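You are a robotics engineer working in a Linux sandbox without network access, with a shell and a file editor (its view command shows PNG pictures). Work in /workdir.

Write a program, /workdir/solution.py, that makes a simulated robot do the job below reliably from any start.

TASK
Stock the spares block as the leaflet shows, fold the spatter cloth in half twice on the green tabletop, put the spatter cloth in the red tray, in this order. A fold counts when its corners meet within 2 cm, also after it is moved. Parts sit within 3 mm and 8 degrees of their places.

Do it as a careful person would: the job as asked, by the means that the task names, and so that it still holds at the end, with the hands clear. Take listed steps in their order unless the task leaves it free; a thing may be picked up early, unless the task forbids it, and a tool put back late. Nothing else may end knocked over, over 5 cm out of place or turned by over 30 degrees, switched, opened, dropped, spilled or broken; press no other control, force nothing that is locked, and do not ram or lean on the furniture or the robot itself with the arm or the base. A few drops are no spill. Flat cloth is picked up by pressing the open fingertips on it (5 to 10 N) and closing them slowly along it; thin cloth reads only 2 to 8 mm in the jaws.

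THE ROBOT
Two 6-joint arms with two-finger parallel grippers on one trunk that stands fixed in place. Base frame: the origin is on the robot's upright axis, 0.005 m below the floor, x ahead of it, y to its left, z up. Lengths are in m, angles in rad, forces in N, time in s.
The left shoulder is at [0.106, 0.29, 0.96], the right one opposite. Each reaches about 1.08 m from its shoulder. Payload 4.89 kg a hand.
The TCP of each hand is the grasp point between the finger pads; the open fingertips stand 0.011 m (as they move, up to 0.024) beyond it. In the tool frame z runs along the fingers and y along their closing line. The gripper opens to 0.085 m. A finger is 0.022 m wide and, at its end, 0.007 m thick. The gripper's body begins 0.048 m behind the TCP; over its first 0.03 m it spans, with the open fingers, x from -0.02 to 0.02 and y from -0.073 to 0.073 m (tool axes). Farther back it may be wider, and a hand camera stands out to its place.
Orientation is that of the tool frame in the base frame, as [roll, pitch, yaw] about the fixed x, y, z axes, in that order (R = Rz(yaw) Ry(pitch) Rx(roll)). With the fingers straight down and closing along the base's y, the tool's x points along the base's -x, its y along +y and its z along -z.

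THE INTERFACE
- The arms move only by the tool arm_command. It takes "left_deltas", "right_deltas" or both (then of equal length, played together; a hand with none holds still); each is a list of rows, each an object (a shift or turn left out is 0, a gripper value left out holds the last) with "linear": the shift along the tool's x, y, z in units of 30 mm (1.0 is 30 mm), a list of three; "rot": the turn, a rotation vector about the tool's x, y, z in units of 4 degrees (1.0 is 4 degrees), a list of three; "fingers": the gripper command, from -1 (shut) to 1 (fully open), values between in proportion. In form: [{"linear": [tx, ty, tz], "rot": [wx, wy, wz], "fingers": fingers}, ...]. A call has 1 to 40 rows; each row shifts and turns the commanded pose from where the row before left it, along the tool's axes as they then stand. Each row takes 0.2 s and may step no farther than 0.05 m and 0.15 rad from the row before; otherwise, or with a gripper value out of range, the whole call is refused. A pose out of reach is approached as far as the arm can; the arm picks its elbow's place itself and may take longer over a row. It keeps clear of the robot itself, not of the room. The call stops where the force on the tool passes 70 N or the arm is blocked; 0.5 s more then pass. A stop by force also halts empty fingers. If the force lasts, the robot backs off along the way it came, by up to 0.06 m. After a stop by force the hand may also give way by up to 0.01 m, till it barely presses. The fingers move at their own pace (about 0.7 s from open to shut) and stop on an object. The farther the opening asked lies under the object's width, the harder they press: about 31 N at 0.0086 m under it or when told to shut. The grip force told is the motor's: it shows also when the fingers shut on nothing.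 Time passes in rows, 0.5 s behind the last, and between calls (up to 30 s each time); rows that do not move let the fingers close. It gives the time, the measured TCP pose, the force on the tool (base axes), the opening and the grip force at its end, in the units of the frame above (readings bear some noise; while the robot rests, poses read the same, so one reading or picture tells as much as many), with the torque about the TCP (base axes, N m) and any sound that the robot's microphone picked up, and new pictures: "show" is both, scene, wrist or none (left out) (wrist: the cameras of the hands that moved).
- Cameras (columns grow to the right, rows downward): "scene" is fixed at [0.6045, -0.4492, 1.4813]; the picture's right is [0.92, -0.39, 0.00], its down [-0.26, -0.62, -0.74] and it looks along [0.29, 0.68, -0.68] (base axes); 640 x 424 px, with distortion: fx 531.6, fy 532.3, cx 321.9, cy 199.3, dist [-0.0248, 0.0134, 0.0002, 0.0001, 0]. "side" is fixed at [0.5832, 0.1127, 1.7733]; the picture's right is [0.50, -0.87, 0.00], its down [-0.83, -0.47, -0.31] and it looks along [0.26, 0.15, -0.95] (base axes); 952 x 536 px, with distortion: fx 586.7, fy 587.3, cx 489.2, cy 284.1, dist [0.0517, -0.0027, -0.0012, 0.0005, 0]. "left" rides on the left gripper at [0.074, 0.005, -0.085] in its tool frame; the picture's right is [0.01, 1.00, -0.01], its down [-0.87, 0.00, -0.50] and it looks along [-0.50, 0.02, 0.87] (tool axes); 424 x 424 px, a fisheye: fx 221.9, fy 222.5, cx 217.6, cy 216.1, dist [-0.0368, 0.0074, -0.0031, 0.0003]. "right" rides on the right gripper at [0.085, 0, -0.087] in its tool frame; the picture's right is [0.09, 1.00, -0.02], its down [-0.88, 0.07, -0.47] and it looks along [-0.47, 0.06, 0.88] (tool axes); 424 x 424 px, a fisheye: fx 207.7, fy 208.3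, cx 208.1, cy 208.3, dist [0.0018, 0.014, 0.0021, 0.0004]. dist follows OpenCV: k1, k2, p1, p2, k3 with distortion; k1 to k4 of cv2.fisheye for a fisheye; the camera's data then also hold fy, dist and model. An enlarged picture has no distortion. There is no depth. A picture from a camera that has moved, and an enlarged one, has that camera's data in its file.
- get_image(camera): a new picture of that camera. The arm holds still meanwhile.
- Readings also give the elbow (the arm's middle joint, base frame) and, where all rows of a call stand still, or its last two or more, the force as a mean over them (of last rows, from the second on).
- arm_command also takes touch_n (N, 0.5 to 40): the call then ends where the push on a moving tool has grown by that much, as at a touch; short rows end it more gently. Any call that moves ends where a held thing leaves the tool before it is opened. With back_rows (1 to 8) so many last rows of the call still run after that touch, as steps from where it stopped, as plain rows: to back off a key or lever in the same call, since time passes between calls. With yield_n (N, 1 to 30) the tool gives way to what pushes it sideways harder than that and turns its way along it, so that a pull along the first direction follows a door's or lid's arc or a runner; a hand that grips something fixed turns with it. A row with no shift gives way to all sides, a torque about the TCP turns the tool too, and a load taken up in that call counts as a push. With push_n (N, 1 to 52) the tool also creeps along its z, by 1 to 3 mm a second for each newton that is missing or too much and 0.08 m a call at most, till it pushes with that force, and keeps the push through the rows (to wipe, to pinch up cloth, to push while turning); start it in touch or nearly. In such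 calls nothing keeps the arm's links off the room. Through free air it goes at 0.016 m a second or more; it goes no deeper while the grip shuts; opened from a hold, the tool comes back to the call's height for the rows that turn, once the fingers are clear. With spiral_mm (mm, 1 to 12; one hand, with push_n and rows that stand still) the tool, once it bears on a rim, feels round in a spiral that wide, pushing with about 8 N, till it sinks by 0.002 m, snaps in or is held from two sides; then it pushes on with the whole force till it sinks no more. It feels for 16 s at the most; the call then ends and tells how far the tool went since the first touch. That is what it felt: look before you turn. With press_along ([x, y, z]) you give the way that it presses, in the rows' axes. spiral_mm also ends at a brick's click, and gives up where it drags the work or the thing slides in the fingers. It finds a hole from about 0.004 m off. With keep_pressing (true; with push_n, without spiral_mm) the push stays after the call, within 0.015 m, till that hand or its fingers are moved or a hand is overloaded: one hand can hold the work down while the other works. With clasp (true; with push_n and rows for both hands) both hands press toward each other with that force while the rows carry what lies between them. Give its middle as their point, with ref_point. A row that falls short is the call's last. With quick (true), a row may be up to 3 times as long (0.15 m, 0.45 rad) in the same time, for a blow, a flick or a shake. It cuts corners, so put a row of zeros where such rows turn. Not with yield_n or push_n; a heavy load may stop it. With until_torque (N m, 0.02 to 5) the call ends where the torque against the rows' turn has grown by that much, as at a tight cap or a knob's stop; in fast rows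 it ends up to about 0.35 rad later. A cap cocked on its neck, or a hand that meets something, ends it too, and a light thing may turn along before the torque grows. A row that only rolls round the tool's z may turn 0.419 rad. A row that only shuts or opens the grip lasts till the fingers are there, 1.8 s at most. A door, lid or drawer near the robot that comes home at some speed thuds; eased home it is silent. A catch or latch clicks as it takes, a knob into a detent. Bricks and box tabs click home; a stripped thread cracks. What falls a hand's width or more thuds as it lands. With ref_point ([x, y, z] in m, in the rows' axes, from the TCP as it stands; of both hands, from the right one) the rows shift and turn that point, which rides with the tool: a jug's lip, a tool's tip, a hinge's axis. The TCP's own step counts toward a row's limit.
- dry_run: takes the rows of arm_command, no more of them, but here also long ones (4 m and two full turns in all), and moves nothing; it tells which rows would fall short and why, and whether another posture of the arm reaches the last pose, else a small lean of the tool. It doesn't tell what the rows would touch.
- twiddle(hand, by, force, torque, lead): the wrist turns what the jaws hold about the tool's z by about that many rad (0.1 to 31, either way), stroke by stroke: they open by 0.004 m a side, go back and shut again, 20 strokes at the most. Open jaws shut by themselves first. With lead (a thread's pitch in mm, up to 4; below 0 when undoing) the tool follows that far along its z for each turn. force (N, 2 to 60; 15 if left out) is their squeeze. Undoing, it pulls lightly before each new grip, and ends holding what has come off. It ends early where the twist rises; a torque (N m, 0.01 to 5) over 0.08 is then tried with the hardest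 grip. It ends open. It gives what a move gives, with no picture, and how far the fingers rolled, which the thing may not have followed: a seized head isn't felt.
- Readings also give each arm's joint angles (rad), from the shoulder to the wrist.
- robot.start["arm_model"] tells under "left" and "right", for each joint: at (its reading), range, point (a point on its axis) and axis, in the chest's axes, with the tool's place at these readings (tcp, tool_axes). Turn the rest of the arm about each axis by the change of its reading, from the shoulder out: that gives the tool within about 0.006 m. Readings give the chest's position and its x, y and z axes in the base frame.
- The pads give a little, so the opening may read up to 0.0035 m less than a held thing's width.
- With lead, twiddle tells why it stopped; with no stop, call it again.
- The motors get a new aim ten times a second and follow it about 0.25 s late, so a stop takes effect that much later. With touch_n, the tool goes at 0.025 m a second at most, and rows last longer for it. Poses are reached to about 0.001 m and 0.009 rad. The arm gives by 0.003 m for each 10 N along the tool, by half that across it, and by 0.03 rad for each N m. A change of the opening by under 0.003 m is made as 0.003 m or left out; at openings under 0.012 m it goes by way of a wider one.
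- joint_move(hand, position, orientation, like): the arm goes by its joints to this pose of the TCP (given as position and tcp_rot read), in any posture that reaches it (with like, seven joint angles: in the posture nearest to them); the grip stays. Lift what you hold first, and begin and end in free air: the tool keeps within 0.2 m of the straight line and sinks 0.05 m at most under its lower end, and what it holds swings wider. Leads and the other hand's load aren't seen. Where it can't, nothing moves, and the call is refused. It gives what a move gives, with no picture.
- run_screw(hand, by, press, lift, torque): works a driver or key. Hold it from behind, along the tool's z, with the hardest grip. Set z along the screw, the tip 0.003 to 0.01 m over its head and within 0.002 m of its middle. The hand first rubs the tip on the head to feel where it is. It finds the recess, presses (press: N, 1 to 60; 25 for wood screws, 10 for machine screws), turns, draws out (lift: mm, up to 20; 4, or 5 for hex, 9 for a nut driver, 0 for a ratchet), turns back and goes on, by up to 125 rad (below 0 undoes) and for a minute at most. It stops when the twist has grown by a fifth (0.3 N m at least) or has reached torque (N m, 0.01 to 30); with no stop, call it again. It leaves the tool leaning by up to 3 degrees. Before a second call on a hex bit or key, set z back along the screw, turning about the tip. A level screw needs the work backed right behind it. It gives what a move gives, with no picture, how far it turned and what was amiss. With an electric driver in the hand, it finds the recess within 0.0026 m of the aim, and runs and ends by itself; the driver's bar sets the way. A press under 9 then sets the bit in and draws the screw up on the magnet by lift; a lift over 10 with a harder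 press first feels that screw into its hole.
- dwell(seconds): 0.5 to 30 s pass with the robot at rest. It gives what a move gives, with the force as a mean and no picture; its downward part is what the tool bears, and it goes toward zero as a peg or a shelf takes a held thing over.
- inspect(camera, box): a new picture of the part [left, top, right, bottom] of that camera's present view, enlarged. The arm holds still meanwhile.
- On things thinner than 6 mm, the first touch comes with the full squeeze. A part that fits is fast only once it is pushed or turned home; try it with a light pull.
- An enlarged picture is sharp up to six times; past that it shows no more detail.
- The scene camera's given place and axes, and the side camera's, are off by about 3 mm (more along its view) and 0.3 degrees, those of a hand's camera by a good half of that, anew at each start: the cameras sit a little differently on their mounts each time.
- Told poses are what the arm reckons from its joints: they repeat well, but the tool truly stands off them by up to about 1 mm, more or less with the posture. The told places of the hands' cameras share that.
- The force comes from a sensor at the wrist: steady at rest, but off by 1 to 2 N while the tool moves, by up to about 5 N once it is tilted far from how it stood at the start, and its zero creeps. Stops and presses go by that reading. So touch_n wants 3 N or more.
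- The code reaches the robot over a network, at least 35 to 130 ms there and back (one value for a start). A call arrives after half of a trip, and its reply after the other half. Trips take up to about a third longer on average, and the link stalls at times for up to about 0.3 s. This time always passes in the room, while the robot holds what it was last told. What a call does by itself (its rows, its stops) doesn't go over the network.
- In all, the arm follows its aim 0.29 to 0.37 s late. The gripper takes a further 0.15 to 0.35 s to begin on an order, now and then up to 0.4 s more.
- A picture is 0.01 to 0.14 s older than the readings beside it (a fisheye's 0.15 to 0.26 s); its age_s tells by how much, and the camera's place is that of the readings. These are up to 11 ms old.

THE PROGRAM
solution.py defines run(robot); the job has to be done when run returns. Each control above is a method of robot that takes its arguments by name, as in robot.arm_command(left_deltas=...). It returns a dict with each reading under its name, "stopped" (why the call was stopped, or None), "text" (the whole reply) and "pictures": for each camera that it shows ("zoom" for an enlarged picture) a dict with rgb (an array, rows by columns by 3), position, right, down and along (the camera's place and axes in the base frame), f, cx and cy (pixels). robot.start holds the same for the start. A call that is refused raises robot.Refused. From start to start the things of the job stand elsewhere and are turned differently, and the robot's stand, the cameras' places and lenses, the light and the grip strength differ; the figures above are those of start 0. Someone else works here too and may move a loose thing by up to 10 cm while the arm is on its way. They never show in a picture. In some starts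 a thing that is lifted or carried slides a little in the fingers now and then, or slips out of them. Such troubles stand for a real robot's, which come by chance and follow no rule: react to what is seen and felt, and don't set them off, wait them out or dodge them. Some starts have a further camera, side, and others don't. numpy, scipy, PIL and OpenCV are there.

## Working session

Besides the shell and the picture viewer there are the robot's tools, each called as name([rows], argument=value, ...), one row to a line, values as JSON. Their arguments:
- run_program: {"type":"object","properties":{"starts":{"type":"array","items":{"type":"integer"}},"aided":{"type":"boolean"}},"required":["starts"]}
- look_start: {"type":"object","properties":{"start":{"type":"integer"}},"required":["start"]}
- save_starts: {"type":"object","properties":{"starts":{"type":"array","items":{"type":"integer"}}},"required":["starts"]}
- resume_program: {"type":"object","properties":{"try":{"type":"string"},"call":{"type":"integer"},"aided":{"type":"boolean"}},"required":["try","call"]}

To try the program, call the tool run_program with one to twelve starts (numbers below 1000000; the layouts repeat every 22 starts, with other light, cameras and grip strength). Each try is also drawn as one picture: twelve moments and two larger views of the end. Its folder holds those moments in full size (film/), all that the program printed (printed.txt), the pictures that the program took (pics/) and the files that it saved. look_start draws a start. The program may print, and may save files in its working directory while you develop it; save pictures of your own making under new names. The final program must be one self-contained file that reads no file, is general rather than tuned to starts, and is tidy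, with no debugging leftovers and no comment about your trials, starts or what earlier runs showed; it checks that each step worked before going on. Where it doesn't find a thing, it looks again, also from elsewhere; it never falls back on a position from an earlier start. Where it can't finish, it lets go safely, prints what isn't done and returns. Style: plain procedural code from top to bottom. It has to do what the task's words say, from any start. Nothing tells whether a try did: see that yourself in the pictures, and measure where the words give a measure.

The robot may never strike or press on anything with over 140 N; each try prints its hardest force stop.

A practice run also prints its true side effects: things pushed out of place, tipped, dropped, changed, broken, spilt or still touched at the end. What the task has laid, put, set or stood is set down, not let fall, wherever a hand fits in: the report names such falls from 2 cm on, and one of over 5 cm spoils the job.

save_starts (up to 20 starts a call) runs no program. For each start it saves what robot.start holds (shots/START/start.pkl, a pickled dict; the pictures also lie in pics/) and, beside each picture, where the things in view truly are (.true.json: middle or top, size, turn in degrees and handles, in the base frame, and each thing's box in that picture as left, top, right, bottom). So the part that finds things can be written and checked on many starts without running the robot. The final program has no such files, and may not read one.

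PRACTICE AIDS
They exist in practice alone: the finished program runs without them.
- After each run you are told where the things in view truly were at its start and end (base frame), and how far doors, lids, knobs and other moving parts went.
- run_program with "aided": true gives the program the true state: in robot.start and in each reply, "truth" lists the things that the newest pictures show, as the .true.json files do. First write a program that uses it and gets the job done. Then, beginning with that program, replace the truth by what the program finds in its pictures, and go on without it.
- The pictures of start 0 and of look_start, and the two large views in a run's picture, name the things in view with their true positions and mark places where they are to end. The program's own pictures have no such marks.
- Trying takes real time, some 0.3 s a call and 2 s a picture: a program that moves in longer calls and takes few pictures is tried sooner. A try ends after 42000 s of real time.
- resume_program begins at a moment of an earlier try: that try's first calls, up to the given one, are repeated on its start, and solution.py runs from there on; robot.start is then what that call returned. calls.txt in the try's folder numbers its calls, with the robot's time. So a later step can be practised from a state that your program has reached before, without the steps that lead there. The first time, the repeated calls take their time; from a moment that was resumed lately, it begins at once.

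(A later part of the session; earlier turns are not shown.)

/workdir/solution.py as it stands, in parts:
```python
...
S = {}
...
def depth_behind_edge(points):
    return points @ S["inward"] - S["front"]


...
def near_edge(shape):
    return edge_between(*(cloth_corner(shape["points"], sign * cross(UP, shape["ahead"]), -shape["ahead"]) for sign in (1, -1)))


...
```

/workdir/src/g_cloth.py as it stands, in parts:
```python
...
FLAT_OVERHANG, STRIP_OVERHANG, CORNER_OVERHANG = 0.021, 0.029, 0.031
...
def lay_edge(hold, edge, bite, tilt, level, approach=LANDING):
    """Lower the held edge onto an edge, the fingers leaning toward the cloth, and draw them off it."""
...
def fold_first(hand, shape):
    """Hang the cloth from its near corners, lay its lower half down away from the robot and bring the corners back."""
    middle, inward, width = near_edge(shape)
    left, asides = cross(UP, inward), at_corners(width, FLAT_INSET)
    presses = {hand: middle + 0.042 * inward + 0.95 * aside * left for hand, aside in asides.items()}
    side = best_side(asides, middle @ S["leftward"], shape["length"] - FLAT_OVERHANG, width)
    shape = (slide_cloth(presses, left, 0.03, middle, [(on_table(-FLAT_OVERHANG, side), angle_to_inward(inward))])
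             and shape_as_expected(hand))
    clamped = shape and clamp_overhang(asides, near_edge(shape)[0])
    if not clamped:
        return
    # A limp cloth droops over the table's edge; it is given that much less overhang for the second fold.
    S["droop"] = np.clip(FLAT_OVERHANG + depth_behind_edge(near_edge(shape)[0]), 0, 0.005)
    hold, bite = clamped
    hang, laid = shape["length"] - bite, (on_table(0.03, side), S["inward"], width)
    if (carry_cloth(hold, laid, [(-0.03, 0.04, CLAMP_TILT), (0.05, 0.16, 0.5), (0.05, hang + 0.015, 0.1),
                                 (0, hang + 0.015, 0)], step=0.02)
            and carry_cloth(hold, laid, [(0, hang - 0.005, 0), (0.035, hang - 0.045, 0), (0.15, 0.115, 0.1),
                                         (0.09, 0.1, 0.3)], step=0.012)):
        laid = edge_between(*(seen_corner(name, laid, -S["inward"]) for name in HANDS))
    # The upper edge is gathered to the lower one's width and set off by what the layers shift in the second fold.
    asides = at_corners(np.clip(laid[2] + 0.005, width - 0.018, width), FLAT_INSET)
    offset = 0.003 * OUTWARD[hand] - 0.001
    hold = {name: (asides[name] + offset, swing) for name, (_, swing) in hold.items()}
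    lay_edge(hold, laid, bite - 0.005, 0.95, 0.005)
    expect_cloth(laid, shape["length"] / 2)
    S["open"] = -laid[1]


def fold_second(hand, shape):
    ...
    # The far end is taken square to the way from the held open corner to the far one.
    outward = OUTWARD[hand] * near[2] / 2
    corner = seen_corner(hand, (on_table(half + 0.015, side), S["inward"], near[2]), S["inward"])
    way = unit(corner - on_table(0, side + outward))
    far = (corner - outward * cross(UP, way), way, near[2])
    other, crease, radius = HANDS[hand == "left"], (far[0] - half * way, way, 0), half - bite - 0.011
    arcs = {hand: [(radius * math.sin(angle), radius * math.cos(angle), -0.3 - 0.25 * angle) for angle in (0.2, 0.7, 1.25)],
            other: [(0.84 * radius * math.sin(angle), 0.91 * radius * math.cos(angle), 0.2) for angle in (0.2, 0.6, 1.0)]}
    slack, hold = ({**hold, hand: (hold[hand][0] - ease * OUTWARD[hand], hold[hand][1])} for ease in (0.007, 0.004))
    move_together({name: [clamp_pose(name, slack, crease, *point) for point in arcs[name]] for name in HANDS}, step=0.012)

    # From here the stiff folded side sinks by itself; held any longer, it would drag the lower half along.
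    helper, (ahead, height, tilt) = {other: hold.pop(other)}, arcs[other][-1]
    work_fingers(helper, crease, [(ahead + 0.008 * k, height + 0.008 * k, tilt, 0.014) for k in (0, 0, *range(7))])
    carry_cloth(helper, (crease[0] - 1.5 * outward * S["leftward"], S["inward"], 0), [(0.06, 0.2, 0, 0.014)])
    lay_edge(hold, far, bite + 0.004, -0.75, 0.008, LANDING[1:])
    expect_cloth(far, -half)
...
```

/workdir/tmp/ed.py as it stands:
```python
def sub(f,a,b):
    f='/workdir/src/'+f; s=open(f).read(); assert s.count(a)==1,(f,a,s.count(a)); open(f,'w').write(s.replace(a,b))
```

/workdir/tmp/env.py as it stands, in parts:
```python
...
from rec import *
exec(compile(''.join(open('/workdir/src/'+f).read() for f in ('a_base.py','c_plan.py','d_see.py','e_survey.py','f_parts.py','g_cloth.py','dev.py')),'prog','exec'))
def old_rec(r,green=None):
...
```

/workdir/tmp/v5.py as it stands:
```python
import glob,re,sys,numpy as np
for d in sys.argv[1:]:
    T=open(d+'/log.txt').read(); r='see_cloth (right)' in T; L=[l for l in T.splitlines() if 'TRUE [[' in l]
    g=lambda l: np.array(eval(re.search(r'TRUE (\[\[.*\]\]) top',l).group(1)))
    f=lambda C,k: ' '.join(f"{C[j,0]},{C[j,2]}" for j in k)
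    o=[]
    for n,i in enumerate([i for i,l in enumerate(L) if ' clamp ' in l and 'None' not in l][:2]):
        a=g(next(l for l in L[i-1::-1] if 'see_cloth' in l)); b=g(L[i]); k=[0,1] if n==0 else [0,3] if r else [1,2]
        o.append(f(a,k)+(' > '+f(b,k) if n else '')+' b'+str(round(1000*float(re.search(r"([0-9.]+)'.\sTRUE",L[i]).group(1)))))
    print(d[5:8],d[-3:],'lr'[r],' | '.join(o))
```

run_program(starts=[218,221,134,141,137,142,136,140], aided=true)

```text
start 218: the program ran to its end; ended at 608 s after 279 calls; force stops 0; side effects: none; picture: runs/090_start218/film.png
truly, at the start (base frame, m): spares block middle [0.898, -0.146, 0.767], turned -116.0 degrees; gas nozzle middle [0.838, -0.044, 0.769], turned -120.0 degrees; contact tip middle [0.76, -0.191, 0.75], turned 43.0 degrees; gas nozzle middle [0.816, -0.138, 0.769], turned -116.0 degrees; contact tip middle [0.744, -0.296, 0.75], turned 49.0 degrees; gas nozzle middle [0.736, -0.144, 0.769], turned 33.0 degrees; contact tip middle [0.82, -0.242, 0.75], turned 49.0 degrees; gas nozzle middle [0.999, -0.095, 0.769], turned 75.0 degrees; contact tip middle [0.743, -0.239, 0.75], turned 36.0 degrees; spatter cloth middle [0.676, -0.446, 0.746], its own corners [[0.66, -0.245, 0.746], [0.473, -0.451, 0.747], [0.701, -0.636, 0.746], [0.863, -0.451, 0.746]], 96% lying open; green tabletop top [0.538, -0.833, 0.745], turned -132.0 degrees; red tray top [1.004, -0.313, 0.749], turned -156.0 degrees; water bottle middle [0.847, 0.201, 0.881], turned 61.0 degrees; blue work t-shirt middle [0.382, -0.733, 0.767], its own corners (two of the hem, then the upper outer ends) [[0.57, -0.636, 0.746], [0.419, -0.688, 0.746], [0.445, -0.835, 0.757], [0.523, -0.69, 0.761]], the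 middle of its top edge [0.284, -0.862, 0.786], 23% lying open
truly, at the end (base frame, m): spares block middle [0.898, -0.146, 0.767], turned -116.0 degrees; gas nozzle middle [0.907, -0.172, 0.791], turned 142.0 degrees; contact tip middle [0.889, -0.121, 0.777], turned 90.0 degrees; gas nozzle middle [0.924, -0.138, 0.791], turned -53.0 degrees; contact tip middle [0.854, -0.19, 0.777], turned 105.0 degrees; gas nozzle middle [0.889, -0.208, 0.791], turned 68.0 degrees; contact tip middle [0.906, -0.086, 0.777], turned 15.0 degrees; gas nozzle middle [0.941, -0.102, 0.791], turned 96.0 degrees; contact tip middle [0.871, -0.155, 0.777], turned 120.0 degrees; spatter cloth middle [0.988, -0.31, 0.752], its own corners [[0.906, -0.276, 0.753], [0.906, -0.273, 0.752], [0.913, -0.273, 0.75], [0.91, -0.279, 0.755]], 26% lying open; green tabletop top [0.538, -0.833, 0.745], turned -132.0 degrees; red tray top [1.004, -0.313, 0.749], turned -156.0 degrees

start 221: the program ran to its end; ended at 568 s after 259 calls; force stops 0; side effects: none; picture: runs/090_start221/film.png
truly, at the start (base frame, m): spares block middle [0.92, 0.102, 0.768], turned 63.0 degrees; gas nozzle middle [0.85, -0.041, 0.771], turned -51.0 degrees; contact tip middle [0.79, -0.091, 0.75], turned 45.0 degrees; gas nozzle middle [0.801, -0.019, 0.771], turned 28.0 degrees; contact tip middle [0.754, -0.118, 0.75], turned 52.0 degrees; gas nozzle middle [0.665, -0.146, 0.771], turned -169.0 degrees; contact tip middle [0.852, -0.124, 0.75], turned 57.0 degrees; gas nozzle middle [0.918, -0.035, 0.771], turned 39.0 degrees; contact tip middle [0.832, -0.169, 0.75], turned 55.0 degrees; spatter cloth middle [0.768, -0.36, 0.746], its own corners [[0.753, -0.158, 0.745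], [0.565, -0.365, 0.746], [0.793, -0.55, 0.745], [0.955, -0.365, 0.745]], 97% lying open; green tabletop top [0.611, -0.715, 0.744], turned -129.0 degrees; red tray top [1.023, -0.207, 0.748], turned -134.0 degrees; black paint tin middle [0.797, 0.347, 0.805], turned 136.0 degrees; blue work t-shirt middle [0.449, -0.623, 0.767], its own corners (two of the hem, then the upper outer ends) [[0.631, -0.516, 0.745], [0.484, -0.577, 0.745], [0.518, -0.722, 0.756], [0.587, -0.572, 0.76]], the middle of its top edge [0.359, -0.759, 0.785], 23% lying open
truly, at the end (base frame, m): spares block middle [0.92, 0.102, 0.768], turned 63.0 degrees; gas nozzle middle [0.93, 0.17, 0.795], turned 22.0 degrees; contact tip middle [0.968, 0.15, 0.779], turned 135.0 degrees; gas nozzle middle [0.891, 0.093, 0.795], turned 88.0 degrees; contact tip middle [0.929, 0.074, 0.779], turned 91.0 degrees; gas nozzle middle [0.871, 0.056, 0.795], turned -95.0 degrees; contact tip middle [0.948, 0.112, 0.779], turned 60.0 degrees; gas nozzle middle [0.91, 0.132, 0.795], turned 127.0 degrees; contact tip middle [0.909, 0.035, 0.779], turned 60.0 degrees; spatter cloth middle [1.017, -0.202, 0.754], its own corners [[0.934, -0.218, 0.754], [0.926, -0.213, 0.753], [0.93, -0.209, 0.75], [0.935, -0.212, 0.757]], 26% lying open; green tabletop top [0.611, -0.715, 0.744], turned -129.0 degrees; red tray top [1.023, -0.207, 0.748], turned -134.0 degrees; blue work t-shirt middle [0.449, -0.623, 0.767], its own corners (two of the hem, then the upper outer ends) [[0.631, -0.516, 0.745], [0.484, -0.577, 0.745], [0.518, -0.722, 0.756], [0.587, -0.572, 0.76]], the middle of its top edge [0.359, -0.759, 0.785], 23% lying open

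start 134: the program ran to its end; ended at 564 s after 258 calls; force stops 0; side effects: none; picture: runs/090_start134/film.png
truly, at the start (base frame, m): spares block middle [0.831, -0.123, 0.756], turned -128.0 degrees; gas nozzle middle [0.589, -0.283, 0.759], turned -60.0 degrees; contact tip middle [0.715, -0.18, 0.739], turned 61.0 degrees; gas nozzle middle [0.776, -0.064, 0.759], turned -110.0 degrees; contact tip middle [0.688, -0.205, 0.739], turned 43.0 degrees; gas nozzle middle [0.828, -0.01, 0.759], turned 2.0 degrees; contact tip middle [0.762, -0.225, 0.739], turned 40.0 degrees; gas nozzle middle [0.734, -0.132, 0.759], turned 159.0 degrees; contact tip middle [0.752, -0.295, 0.739], turned 43.0 degrees; spatter cloth middle [0.696, -0.425, 0.735], its own corners [[0.673, -0.226, 0.734], [0.494, -0.437, 0.736], [0.729, -0.614, 0.734], [0.883, -0.421, 0.734]], 97% lying open; green tabletop top [0.562, -0.831, 0.734], turned -128.0 degrees; red tray top [0.971, -0.263, 0.738], turned -135.0 degrees; short steel tube middle [0.713, 0.196, 0.794], turned -109.0 degrees; water bottle middle [0.911, 0.138, 0.869], turned 82.0 degrees
truly, at the end (base frame, m): spares block middle [0.831, -0.123, 0.756], turned -128.0 degrees; gas nozzle middle [0.809, -0.185, 0.782], turned -16.0 degrees; contact tip middle [0.827, -0.095, 0.767], turned 43.0 degrees; gas nozzle middle [0.834, -0.153, 0.782], turned -51.0 degrees; contact tip middle [0.777, -0.159, 0.767], turned 46.0 degrees; gas nozzle middle [0.86, -0.12, 0.782], turned 74.0 degrees; contact tip middle [0.852, -0.062, 0.767], turned 32.0 degrees; gas nozzle middle [0.885, -0.088, 0.782], turned -140.0 degrees; contact tip middle [0.803, -0.127, 0.767], turned 45.0 degrees;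 spatter cloth middle [0.957, -0.256, 0.741], its own corners [[0.875, -0.272, 0.742], [0.871, -0.263, 0.741], [0.875, -0.266, 0.738], [0.881, -0.267, 0.744]], 26% lying open; green tabletop top [0.562, -0.831, 0.734], turned -128.0 degrees; red tray top [0.971, -0.263, 0.738], turned -135.0 degrees; round frame foot middle [0.667, 0.486, 0.753], turned 18.0 degrees

start 141: the program ran to its end; ended at 551 s after 257 calls; force stops 0; side effects: none; picture: runs/090_start141/film.png
truly, at the start (base frame, m): spares block middle [0.9, -0.182, 0.76], turned -134.0 degrees; gas nozzle middle [0.821, -0.109, 0.762], turned 23.0 degrees; contact tip middle [0.731, -0.196, 0.742], turned 43.0 degrees; gas nozzle middle [0.85, -0.063, 0.762], turned -108.0 degrees; contact tip middle [0.717, -0.257, 0.742], turned 46.0 degrees; gas nozzle middle [0.677, -0.228, 0.762], turned -113.0 degrees; contact tip middle [0.806, -0.259, 0.742], turned 46.0 degrees; gas nozzle middle [0.779, -0.188, 0.762], turned -153.0 degrees; contact tip middle [0.77, -0.327, 0.742], turned 48.0 degrees; spatter cloth middle [0.677, -0.47, 0.737], its own corners [[0.688, -0.268, 0.737], [0.475, -0.448, 0.738], [0.677, -0.661, 0.737], [0.861, -0.499, 0.737]], 97% lying open; green tabletop top [0.492, -0.818, 0.736], turned -137.0 degrees; red tray top [0.955, -0.365, 0.74], turned -136.0 degrees; blue work t-shirt middle [0.346, -0.704, 0.758], its own corners (two of the hem, then the upper outer ends) [[0.541, -0.624, 0.737], [0.386, -0.663, 0.737], [0.399, -0.811, 0.748], [0.49, -0.674, 0.752]], the middle of its top edge [0.237, -0.824, 0.777], 23% lying open; degreaser spray bottle middle [0.913, 0.202, 0.848], turned 170.0 degrees
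truly, at the end (base frame, m): spares block middle [0.9, -0.182, 0.76], turned -134.0 degrees; gas nozzle middle [0.93, -0.182, 0.787], turned -22.0 degrees; contact tip middle [0.869, -0.182, 0.771], turned 46.0 degrees; gas nozzle middle [0.9, -0.212, 0.787], turned -108.0 degrees; contact tip middle [0.84, -0.213, 0.771], turned 43.0 degrees; gas nozzle middle [0.87, -0.242, 0.787], turned -97.0 degrees; contact tip middle [0.929, -0.121, 0.771], turned 74.0 degrees; gas nozzle middle [0.959, -0.151, 0.787], turned -143.0 degrees; contact tip middle [0.899, -0.151, 0.771], turned 46.0 degrees; spatter cloth middle [0.935, -0.364, 0.743], its own corners [[0.846, -0.372, 0.743], [0.846, -0.367, 0.743], [0.852, -0.371, 0.741], [0.852, -0.37, 0.745]], 26% lying open; green tabletop top [0.492, -0.818, 0.736], turned -137.0 degrees; red tray top [0.955, -0.365, 0.74], turned -136.0 degrees

start 137: the program ran to its end; ended at 546 s after 258 calls; force stops 0; side effects: none; picture: runs/090_start137/film.png
truly, at the start (base frame, m): spares block middle [0.815, -0.185, 0.763], turned -122.0 degrees; gas nozzle middle [0.789, -0.11, 0.765], turned 91.0 degrees; contact tip middle [0.711, -0.198, 0.746], turned 51.0 degrees; gas nozzle middle [0.618, -0.265, 0.765], turned -103.0 degrees; contact tip middle [0.67, -0.249, 0.746], turned 45.0 degrees; gas nozzle middle [0.732, -0.149, 0.765], turned 32.0 degrees; contact tip middle [0.738, -0.267, 0.746], turned 60.0 degrees; gas nozzle middle [0.584, -0.312, 0.765], turned -107.0 degrees; contact tip middle [0.737, -0.34, 0.746], turned 65.0 degrees; spatter cloth middle [0.688, -0.517, 0.742], its own corners [[0.649, -0.318, 0.741], [0.488, -0.546, 0.742], [0.736, -0.702, 0.741], [0.875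, -0.5, 0.741]], 97% lying open; green tabletop top [0.519, -0.874, 0.74], turned -131.0 degrees; red tray top [0.951, -0.359, 0.744], turned -126.0 degrees; degreaser spray bottle middle [0.82, 0.174, 0.853], turned 65.0 degrees; blue work t-shirt middle [0.36, -0.778, 0.763], its own corners (two of the hem, then the upper outer ends) [[0.545, -0.676, 0.742], [0.396, -0.732, 0.741], [0.426, -0.878, 0.753], [0.5, -0.731, 0.756]], the middle of its top edge [0.266, -0.911, 0.781], 23% lying open
truly, at the end (base frame, m): spares block middle [0.815, -0.185, 0.763], turned -122.0 degrees; gas nozzle middle [0.864, -0.144, 0.788], turned 149.0 degrees; contact tip middle [0.787, -0.191, 0.773], turned 45.0 degrees; gas nozzle middle [0.821, -0.213, 0.788], turned -67.0 degrees; contact tip middle [0.765, -0.225, 0.773], turned 90.0 degrees; gas nozzle middle [0.842, -0.178, 0.788], turned 67.0 degrees; contact tip middle [0.83, -0.122, 0.773], turned 30.0 degrees; gas nozzle middle [0.8, -0.247, 0.788], turned -66.0 degrees; contact tip middle [0.808, -0.156, 0.773], turned 47.0 degrees; spatter cloth middle [0.947, -0.353, 0.75], its own corners [[0.87, -0.38, 0.75], [0.86, -0.382, 0.75], [0.858, -0.377, 0.747], [0.87, -0.373, 0.752]], 26% lying open; green tabletop top [0.519, -0.874, 0.74], turned -131.0 degrees; red tray top [0.951, -0.359, 0.744], turned -126.0 degrees; round frame foot middle [0.701, 0.438, 0.761], turned 10.0 degrees

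start 142: the program ran to its end; ended at 534 s after 260 calls; force stops 0; side effects: none; picture: runs/090_start142/film.png
truly, at the start (base frame, m): spares block middle [0.885, -0.13, 0.767], turned -139.0 degrees; gas nozzle middle [0.881, 0.008, 0.77], turned 124.0 degrees; contact tip middle [0.753, -0.137, 0.748], turned 15.0 degrees; gas nozzle middle [0.565, -0.315, 0.77], turned 177.0 degrees; contact tip middle [0.716, -0.224, 0.748], turned 39.0 degrees; gas nozzle middle [0.823, -0.041, 0.77], turned -112.0 degrees; contact tip middle [0.78, -0.208, 0.748], turned 41.0 degrees; gas nozzle middle [0.917, -0.012, 0.77], turned -35.0 degrees; contact tip middle [0.801, -0.307, 0.748], turned 32.0 degrees; spatter cloth middle [0.709, -0.42, 0.743], its own corners [[0.697, -0.218, 0.743], [0.506, -0.422, 0.744], [0.731, -0.61, 0.743], [0.895, -0.429, 0.743]], 96% lying open; green tabletop top [0.524, -0.8, 0.742], turned -134.0 degrees; red tray top [0.998, -0.279, 0.746], turned -147.0 degrees; blue work t-shirt middle [0.372, -0.693, 0.764], its own corners (two of the hem, then the upper outer ends) [[0.563, -0.604, 0.743], [0.41, -0.65, 0.743], [0.43, -0.798, 0.754], [0.514, -0.656, 0.758]], the middle of its top edge [0.269, -0.819, 0.783], 23% lying open; short steel tube middle [0.86, 0.217, 0.802], turned -86.0 degrees
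truly, at the end (base frame, m): spares block middle [0.885, -0.13, 0.767], turned -139.0 degrees; gas nozzle middle [0.883, -0.162, 0.795], turned 141.0 degrees; contact tip middle [0.854, -0.128, 0.779], turned 30.0 degrees; gas nozzle middle [0.848, -0.191, 0.795], turned -169.0 degrees; contact tip middle [0.819, -0.157, 0.779], turned 30.0 degrees; gas nozzle middle [0.916, -0.133, 0.795], turned -95.0 degrees; contact tip middle [0.921, -0.069, 0.779], turned 45.0 degrees; gas nozzle middle [0.951, -0.104, 0.795], turned -19.0 degrees; contact tip middle [0.887, -0.099, 0.779], turned 30.0 degrees; spatter cloth middle [0.985, -0.268, 0.751], its own corners [[0.902, -0.262, 0.753], [0.892, -0.259, 0.751], [0.9, -0.254, 0.748], [0.905, -0.26, 0.755]], 27% lying open; green tabletop top [0.524, -0.8, 0.742], turned -134.0 degrees; red tray top [0.998, -0.279, 0.746], turned -147.0 degrees

start 136: the program ran to its end; ended at 557 s after 258 calls; force stops 0; side effects: none; picture: runs/090_start136/film.png
truly, at the start (base frame, m): spares block middle [0.802, 0.411, 0.761], turned -108.0 degrees; gas nozzle middle [0.691, 0.477, 0.764], turned -157.0 degrees; contact tip middle [0.685, 0.263, 0.743], turned 88.0 degrees; gas nozzle middle [0.735, 0.471, 0.764], turned 104.0 degrees; contact tip middle [0.803, 0.188, 0.743], turned 88.0 degrees; gas nozzle middle [0.693, 0.332, 0.764], turned 106.0 degrees; contact tip middle [0.823, 0.262, 0.743], turned 90.0 degrees; gas nozzle middle [0.673, 0.359, 0.764], turned -139.0 degrees; contact tip middle [0.734, 0.227, 0.743], turned 83.0 degrees; spatter cloth middle [0.855, 0.032, 0.739], its own corners [[0.718, 0.18, 0.738], [0.7, -0.098, 0.74], [0.993, -0.101, 0.738], [1.005, 0.14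, 0.738]], 97% lying open; green tabletop top [0.924, -0.36, 0.738], turned -95.0 degrees; red tray top [0.995, 0.284, 0.741], turned -102.0 degrees; flanged bronze bush middle [0.579, 0.802, 0.751], turned -16.0 degrees; jig star knob middle [0.449, 0.799, 0.749], turned 146.0 degrees; flanged bronze bush middle [0.655, 0.808, 0.751], turned 33.0 degrees; spacer sleeve middle [0.482, 0.856, 0.754], turned -5.0 degrees
truly, at the end (base frame, m): spares block middle [0.802, 0.411, 0.761], turned -108.0 degrees; gas nozzle middle [0.803, 0.344, 0.788], turned -173.0 degrees; contact tip middle [0.763, 0.357, 0.772], turned 122.0 degrees; gas nozzle middle [0.841, 0.464, 0.788], turned 22.0 degrees; contact tip middle [0.775, 0.397, 0.772], turned 91.0 degrees; gas nozzle middle [0.828, 0.425, 0.788], turned -143.0 degrees; contact tip middle [0.801, 0.477, 0.772], turned 135.0 degrees; gas nozzle middle [0.815, 0.385, 0.788], turned -83.0 degrees; contact tip middle [0.788, 0.437, 0.772], turned 132.0 degrees; spatter cloth middle [0.985, 0.294, 0.745], its own corners [[0.94, 0.371, 0.744], [0.94, 0.369, 0.746], [0.943, 0.367, 0.748], [0.943, 0.374, 0.743]], 25% lying open; green tabletop top [0.924, -0.36, 0.738], turned -95.0 degrees; red tray top [0.995, 0.284, 0.741], turned -102.0 degrees

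start 140: the program ran to its end; ended at 569 s after 259 calls; force stops 0; side effects: none; picture: runs/090_start140/film.png
truly, at the start (base frame, m): spares block middle [0.844, 0.505, 0.758], turned -82.0 degrees; gas nozzle middle [0.745, 0.622, 0.761], turned -8.0 degrees; contact tip middle [0.782, 0.378, 0.741], turned 59.0 degrees; gas nozzle middle [0.771, 0.454, 0.761], turned 175.0 degrees; contact tip middle [0.777, 0.311, 0.741], turned 82.0 degrees; gas nozzle middle [0.722, 0.287, 0.761], turned -32.0 degrees; contact tip middle [0.865, 0.361, 0.741], turned 82.0 degrees; gas nozzle middle [0.828, 0.614, 0.761], turned -80.0 degrees; contact tip middle [0.839, 0.307, 0.741], turned 85.0 degrees; spatter cloth middle [0.947, 0.153, 0.737], its own corners [[0.805, 0.298, 0.736], [0.794, 0.02, 0.737], [1.088, 0.024, 0.736], [1.093, 0.269, 0.736]], 98% lying open; green tabletop top [1.049, -0.236, 0.735], turned -90.0 degrees; red tray top [1.021, 0.456, 0.739], turned -89.0 degrees; short steel tube middle [0.675, 0.719, 0.795], turned -73.0 degrees
truly, at the end (base frame, m): spares block middle [0.844, 0.505, 0.758], turned -82.0 degrees; gas nozzle middle [0.867, 0.487, 0.784], turned -9.0 degrees; contact tip middle [0.827, 0.481, 0.769], turned 75.0 degrees; gas nozzle middle [0.856, 0.569, 0.784], turned -112.0 degrees; contact tip middle [0.822, 0.522, 0.769], turned 96.0 degrees; gas nozzle middle [0.862, 0.528, 0.784], turned 61.0 degrees; contact tip middle [0.832, 0.441, 0.769], turned 120.0 degrees; gas nozzle middle [0.873, 0.447, 0.784], turned -152.0 degrees; contact tip middle [0.816, 0.563, 0.769], turned 125.0 degrees; spatter cloth middle [0.999, 0.458, 0.743], its own corners [[0.94, 0.523, 0.742], [0.944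, 0.521, 0.744], [0.949, 0.52, 0.746], [0.938, 0.526, 0.74]], 26% lying open; green tabletop top [1.049, -0.236, 0.735], turned -90.0 degrees; red tray top [1.021, 0.456, 0.739], turned -89.0 degrees
```

```bash
cd /workdir && python tmp/v4.py runs/090_* | cut -c1-200; python tmp/v5.py runs/090_*; for d in runs/090_*; do echo ${d: -3} $(grep "see_cloth" $d/log.txt | grep -o "max [0-9]*" | tail -3 | tr '\n' ' ') "| w" $(grep " clamp " $d/log.txt | sed 's/.* w //' | tr '\n' ';') $(grep -c "SHORT\|LOST\|STOP" $d/log.txt) $(cat $d/printed.txt); done; grep -v "peek\|see_cloth\|seen_corner\| clamp " runs/090_start218/log.txt | cut -c1-160
```

```text
090_start134 r L2  strip far(1-0)   1,  8 near(2-3)  -3, 10 h 6| clamped  -1,  9 | landed 2-3   3,  8 3-0  -5,-10 | after 1:   1,  9 2:   9, -3 3:   6, -7 h18
090_start136 l L4  strip far(1-0)   0,  6 near(2-3)   2,  8 h13| clamped   1,  8 | landed 2-3   1,  8 3-0  -6, -4 | after 1:   1,  4 2:   1,  3 3:   1, -2 h14
090_start137 r L5  strip far(1-0)   5, -2 near(2-3)  -2,  2 h15| clamped  -3,  1 | landed 2-3   2,  0 3-0  -8, -9 | after 1:   7,  0 2:   1, -8 3:  -1, -6 h33
090_start140 l L8  strip far(1-0)   1,  4 near(2-3)   1,  6 h14| clamped   1,  5 | landed 2-3   1,  5 3-0  -9, -8 | after 1:   2,  3 2:   2, -1 3:   1, -6 h23
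090_start141 r L9  strip far(1-0)   3,  8 near(2-3)   0, 12 h 6| clamped   0, 11 | landed 2-3   2, 10 3-0  -7, -7 | after 1:   2, 10 2:   6,  4 3:   3, -3 h17
090_start142 r L10 strip far(1-0)   6,  3 near(2-3)   1,  9 h13| clamped   3,  9 | landed 2-3   0,  8 3-0  -4,-11 | after 1:   8,  4 2:   4, -4 3:   2, -4 h24
090_start218 r L20 strip far(1-0)   6,  7 near(2-3)   4, 12 h 5| clamped   3, 11 | landed 2-3  -1, 11 3-0   2,-10 | after 1:   8,  6 2:   9, -1 3:  12, -5 h15
090_start221 r L1  strip far(1-0)   4,  3 near(2-3)  -4,  3 h15| clamped  -4,  3 | landed 2-3   2,  3 3-0  -2, -9 | after 1:   9,  4 2:   8, -5 3:   4, -5 h24
090 134 r -15,-9 -19,-8 b11 | -24,-5 -21,-6 > -22,18 -21,14 b12
090 136 l -14,-6 -18,-5 b13 | -13,4 -15,1 > -13,15 -14,14 b6
090 137 r -17,0 -20,-2 b13 | -26,5 -24,0 > -23,20 -20,16 b21
090 140 l -17,-5 -17,-3 b13 | -17,4 -18,1 > -16,14 -17,12 b11
090 141 r -17,-8 -20,-6 b12 | -22,-2 -22,-6 > -21,16 -21,13 b12
090 142 r -19,-2 -19,-2 b18 | -18,3 -19,0 > -14,12 -17,11 b13
090 218 r -17,-9 -19,-6 b14 | -18,2 -22,-4 > -17,16 -20,15 b12
090 221 r -19,3 -19,-1 b19 | -26,3 -22,-1 > -24,20 -20,16 b21
134 max 17 max 12 max 11 | w 2.0 2.0 g 44 44;2.5 2.8 g 44 44;14.3 4.5 g 0 44; 0
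136 max 7 max 7 max 9 | w 2.0 2.0 g 22 22;2.7 2.7 g 22 22;6.0 13.6 g 7 0; 0
137 max 10 max 10 max 14 | w 1.4 2.2 g 40 40;3.6 2.9 g 13 40;14.0 4.7 g 0 40; 1
140 max 10 max 10 max 14 | w 2.1 2.1 g 26 26;2.3 3.1 g 26 5;7.3 14.0 g 4 0; 0
141 max 13 max 10 max 7 | w 2.1 2.1 g 42 42;2.3 2.9 g 42 42;14.3 6.8 g 0 5; 2
142 max 10 max 10 max 14 | w 2.0 2.0 g 44 43;2.3 2.3 g 42 43;14.5 4.3 g 0 44; 1
218 max 14 max 12 max 8 | w 2.0 2.0 g 31 31;2.7 2.7 g 30 31;13.6 4.8 g 0 31; 2
221 max 11 max 11 max 11 | w 2.2 2.2 g 28 28;2.9 2.9 g 29 29;13.7 4.7 g 0 29; 1
21 37 survey (right,0) -> right top 0.7446 sc 0.941 blk (0.8993,-0.1497,4.2492) front 0.611@-42.4 ends (-0.3388,0.6061) seated 0 loose (gS[839, -44, 745]s0.58,g
  STOP 51 ['move_together', 'move', 'go', 'g'] stopped in row 6 (right hand): the held thing left the tool; the commanded pose is now the measured one
51 81 go (right,(([0.8381, -0.0448, 0.8837],A),([0.9075, -0.1722, 0.8837],A),([0.9075, -0.1722, 0.8 -> False 
51 81 hover_over_seat (right,gas,([0.0006, 0.0002, 0.0461],[0.0, 0.0016, -1.0]),2) -> None 
51 81 seat_part (right,gS[838, -45, 745]s0.66,2) -> False 
55 83 survey (right,0) -> right top 0.7446 sc 0.941 blk (0.8978,-0.1473,4.2503) front 0.610@-42.4 ends (-0.3388,0.6058) seated 2 loose (gL[835, -81, 753]s0.59,g
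181 366 survey (right,0) -> right top 0.7446 sc 0.941 blk (0.8979,-0.1472,4.2508) front 0.608@-42.3 ends (-0.3388,0.6052) seated 8 loose () TRUE top 0.745 front
  SHORT 264 6 (0.0500,0.2709,0.2000)
```

```bash
cd /workdir/tmp && python - <<'E'
from ed import sub
sub('g_cloth.py',"""    # A limp cloth droops over the table's edge; it is given that much less overhang for the second fold.
    S["droop"] = np.clip(FLAT_OVERHANG + depth_behind_edge(near_edge(shape)[0]), 0, 0.005)
""","""    # A limp cloth droops: it reaches deeper into the jaws than it looks, and bears less overhang in the second fold.
    S["droop"] = np.clip(FLAT_OVERHANG + depth_behind_edge(near_edge(shape)[0]), 0, 0.004)
""")
sub('g_cloth.py',"lay_edge(hold, laid, bite - 0.005, 0.95, 0.005)","lay_edge(hold, laid, bite + S[\"droop\"] - 0.005, 0.95, 0.005)")
sub('g_cloth.py',"for ease in (0.007, 0.004))","for ease in (0.007, 0.003))")
E
cd .. && ./fin && awk 'length>130' solution.py; grep -n " $" solution.py; python -m pyflakes solution.py 2>&1 | head; grep -n "open(\|import \|print(" solution.py; grep -h "SHORT\|LOST\|STOP" runs/090_*/log.txt | cut -c1-120; sed -n 283,1420p solution.py | grep -n "#" | cut -c1-170
```

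```text
 1830 11166 89087 solution.py
python3.13: No module named pyflakes
1:import math
3:import cv2
4:import numpy as np
5:from scipy import ndimage
6:from scipy.optimize import least_squares
7:from scipy.spatial.transform import Rotation
1829:        print(f"Stopped: {trouble}. Not done: {'; '.join(to_do)}.")
  SHORT 243 6 (0.0500,0.2612,0.2000)
  SHORT 242 3 (0.0500,0.2715,0.2000)
  SHORT 247 3 (0.1900,0.1915,0.2000)
  SHORT 245 5 (0.0500,0.2724,0.2000)
  STOP 51 ['move_together', 'move', 'go', 'g'] stopped in row 6 (right hand): the held thing left the tool; the commande
  SHORT 264 6 (0.0500,0.2709,0.2000)
  SHORT 244 4 (0.0500,0.2732,0.2000)
3:# ---------------------------------------------------------------- planning a grip
5:# The parts from the foot up: the outline as (height, radius), the radius that they rest on when lying,
6:# the height at which they are gripped from the side and the lowest that the fingers reach when gripped end on.
13:# The block's proportions. All of these are multiplied by the scale that is measured on the block.
308:# ---------------------------------------------------------------- reading pictures
310:# The tones of a green tabletop, until they are measured for a camera.
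492:# ---------------------------------------------------------------- finding the block and the parts
687:# ---------------------------------------------------------------- finding the tray, the table and the cloth
798:# ---------------------------------------------------------------- looking the work over
997:# ---------------------------------------------------------------- stocking the block
1136:# ---------------------------------------------------------------- looking at the cloth
1138:# An edge of the cloth is (middle, direction away from the robot, length).
```

```bash
cd /workdir && diff <(cat src/[a-h]_*.py) solution.py && echo "clean build" && cp solution.py tmp/solution_091.py && mkdir -p tmp/src_091 && cp src/[a-h]_*.py tmp/src_091/
```

```text
clean build
```

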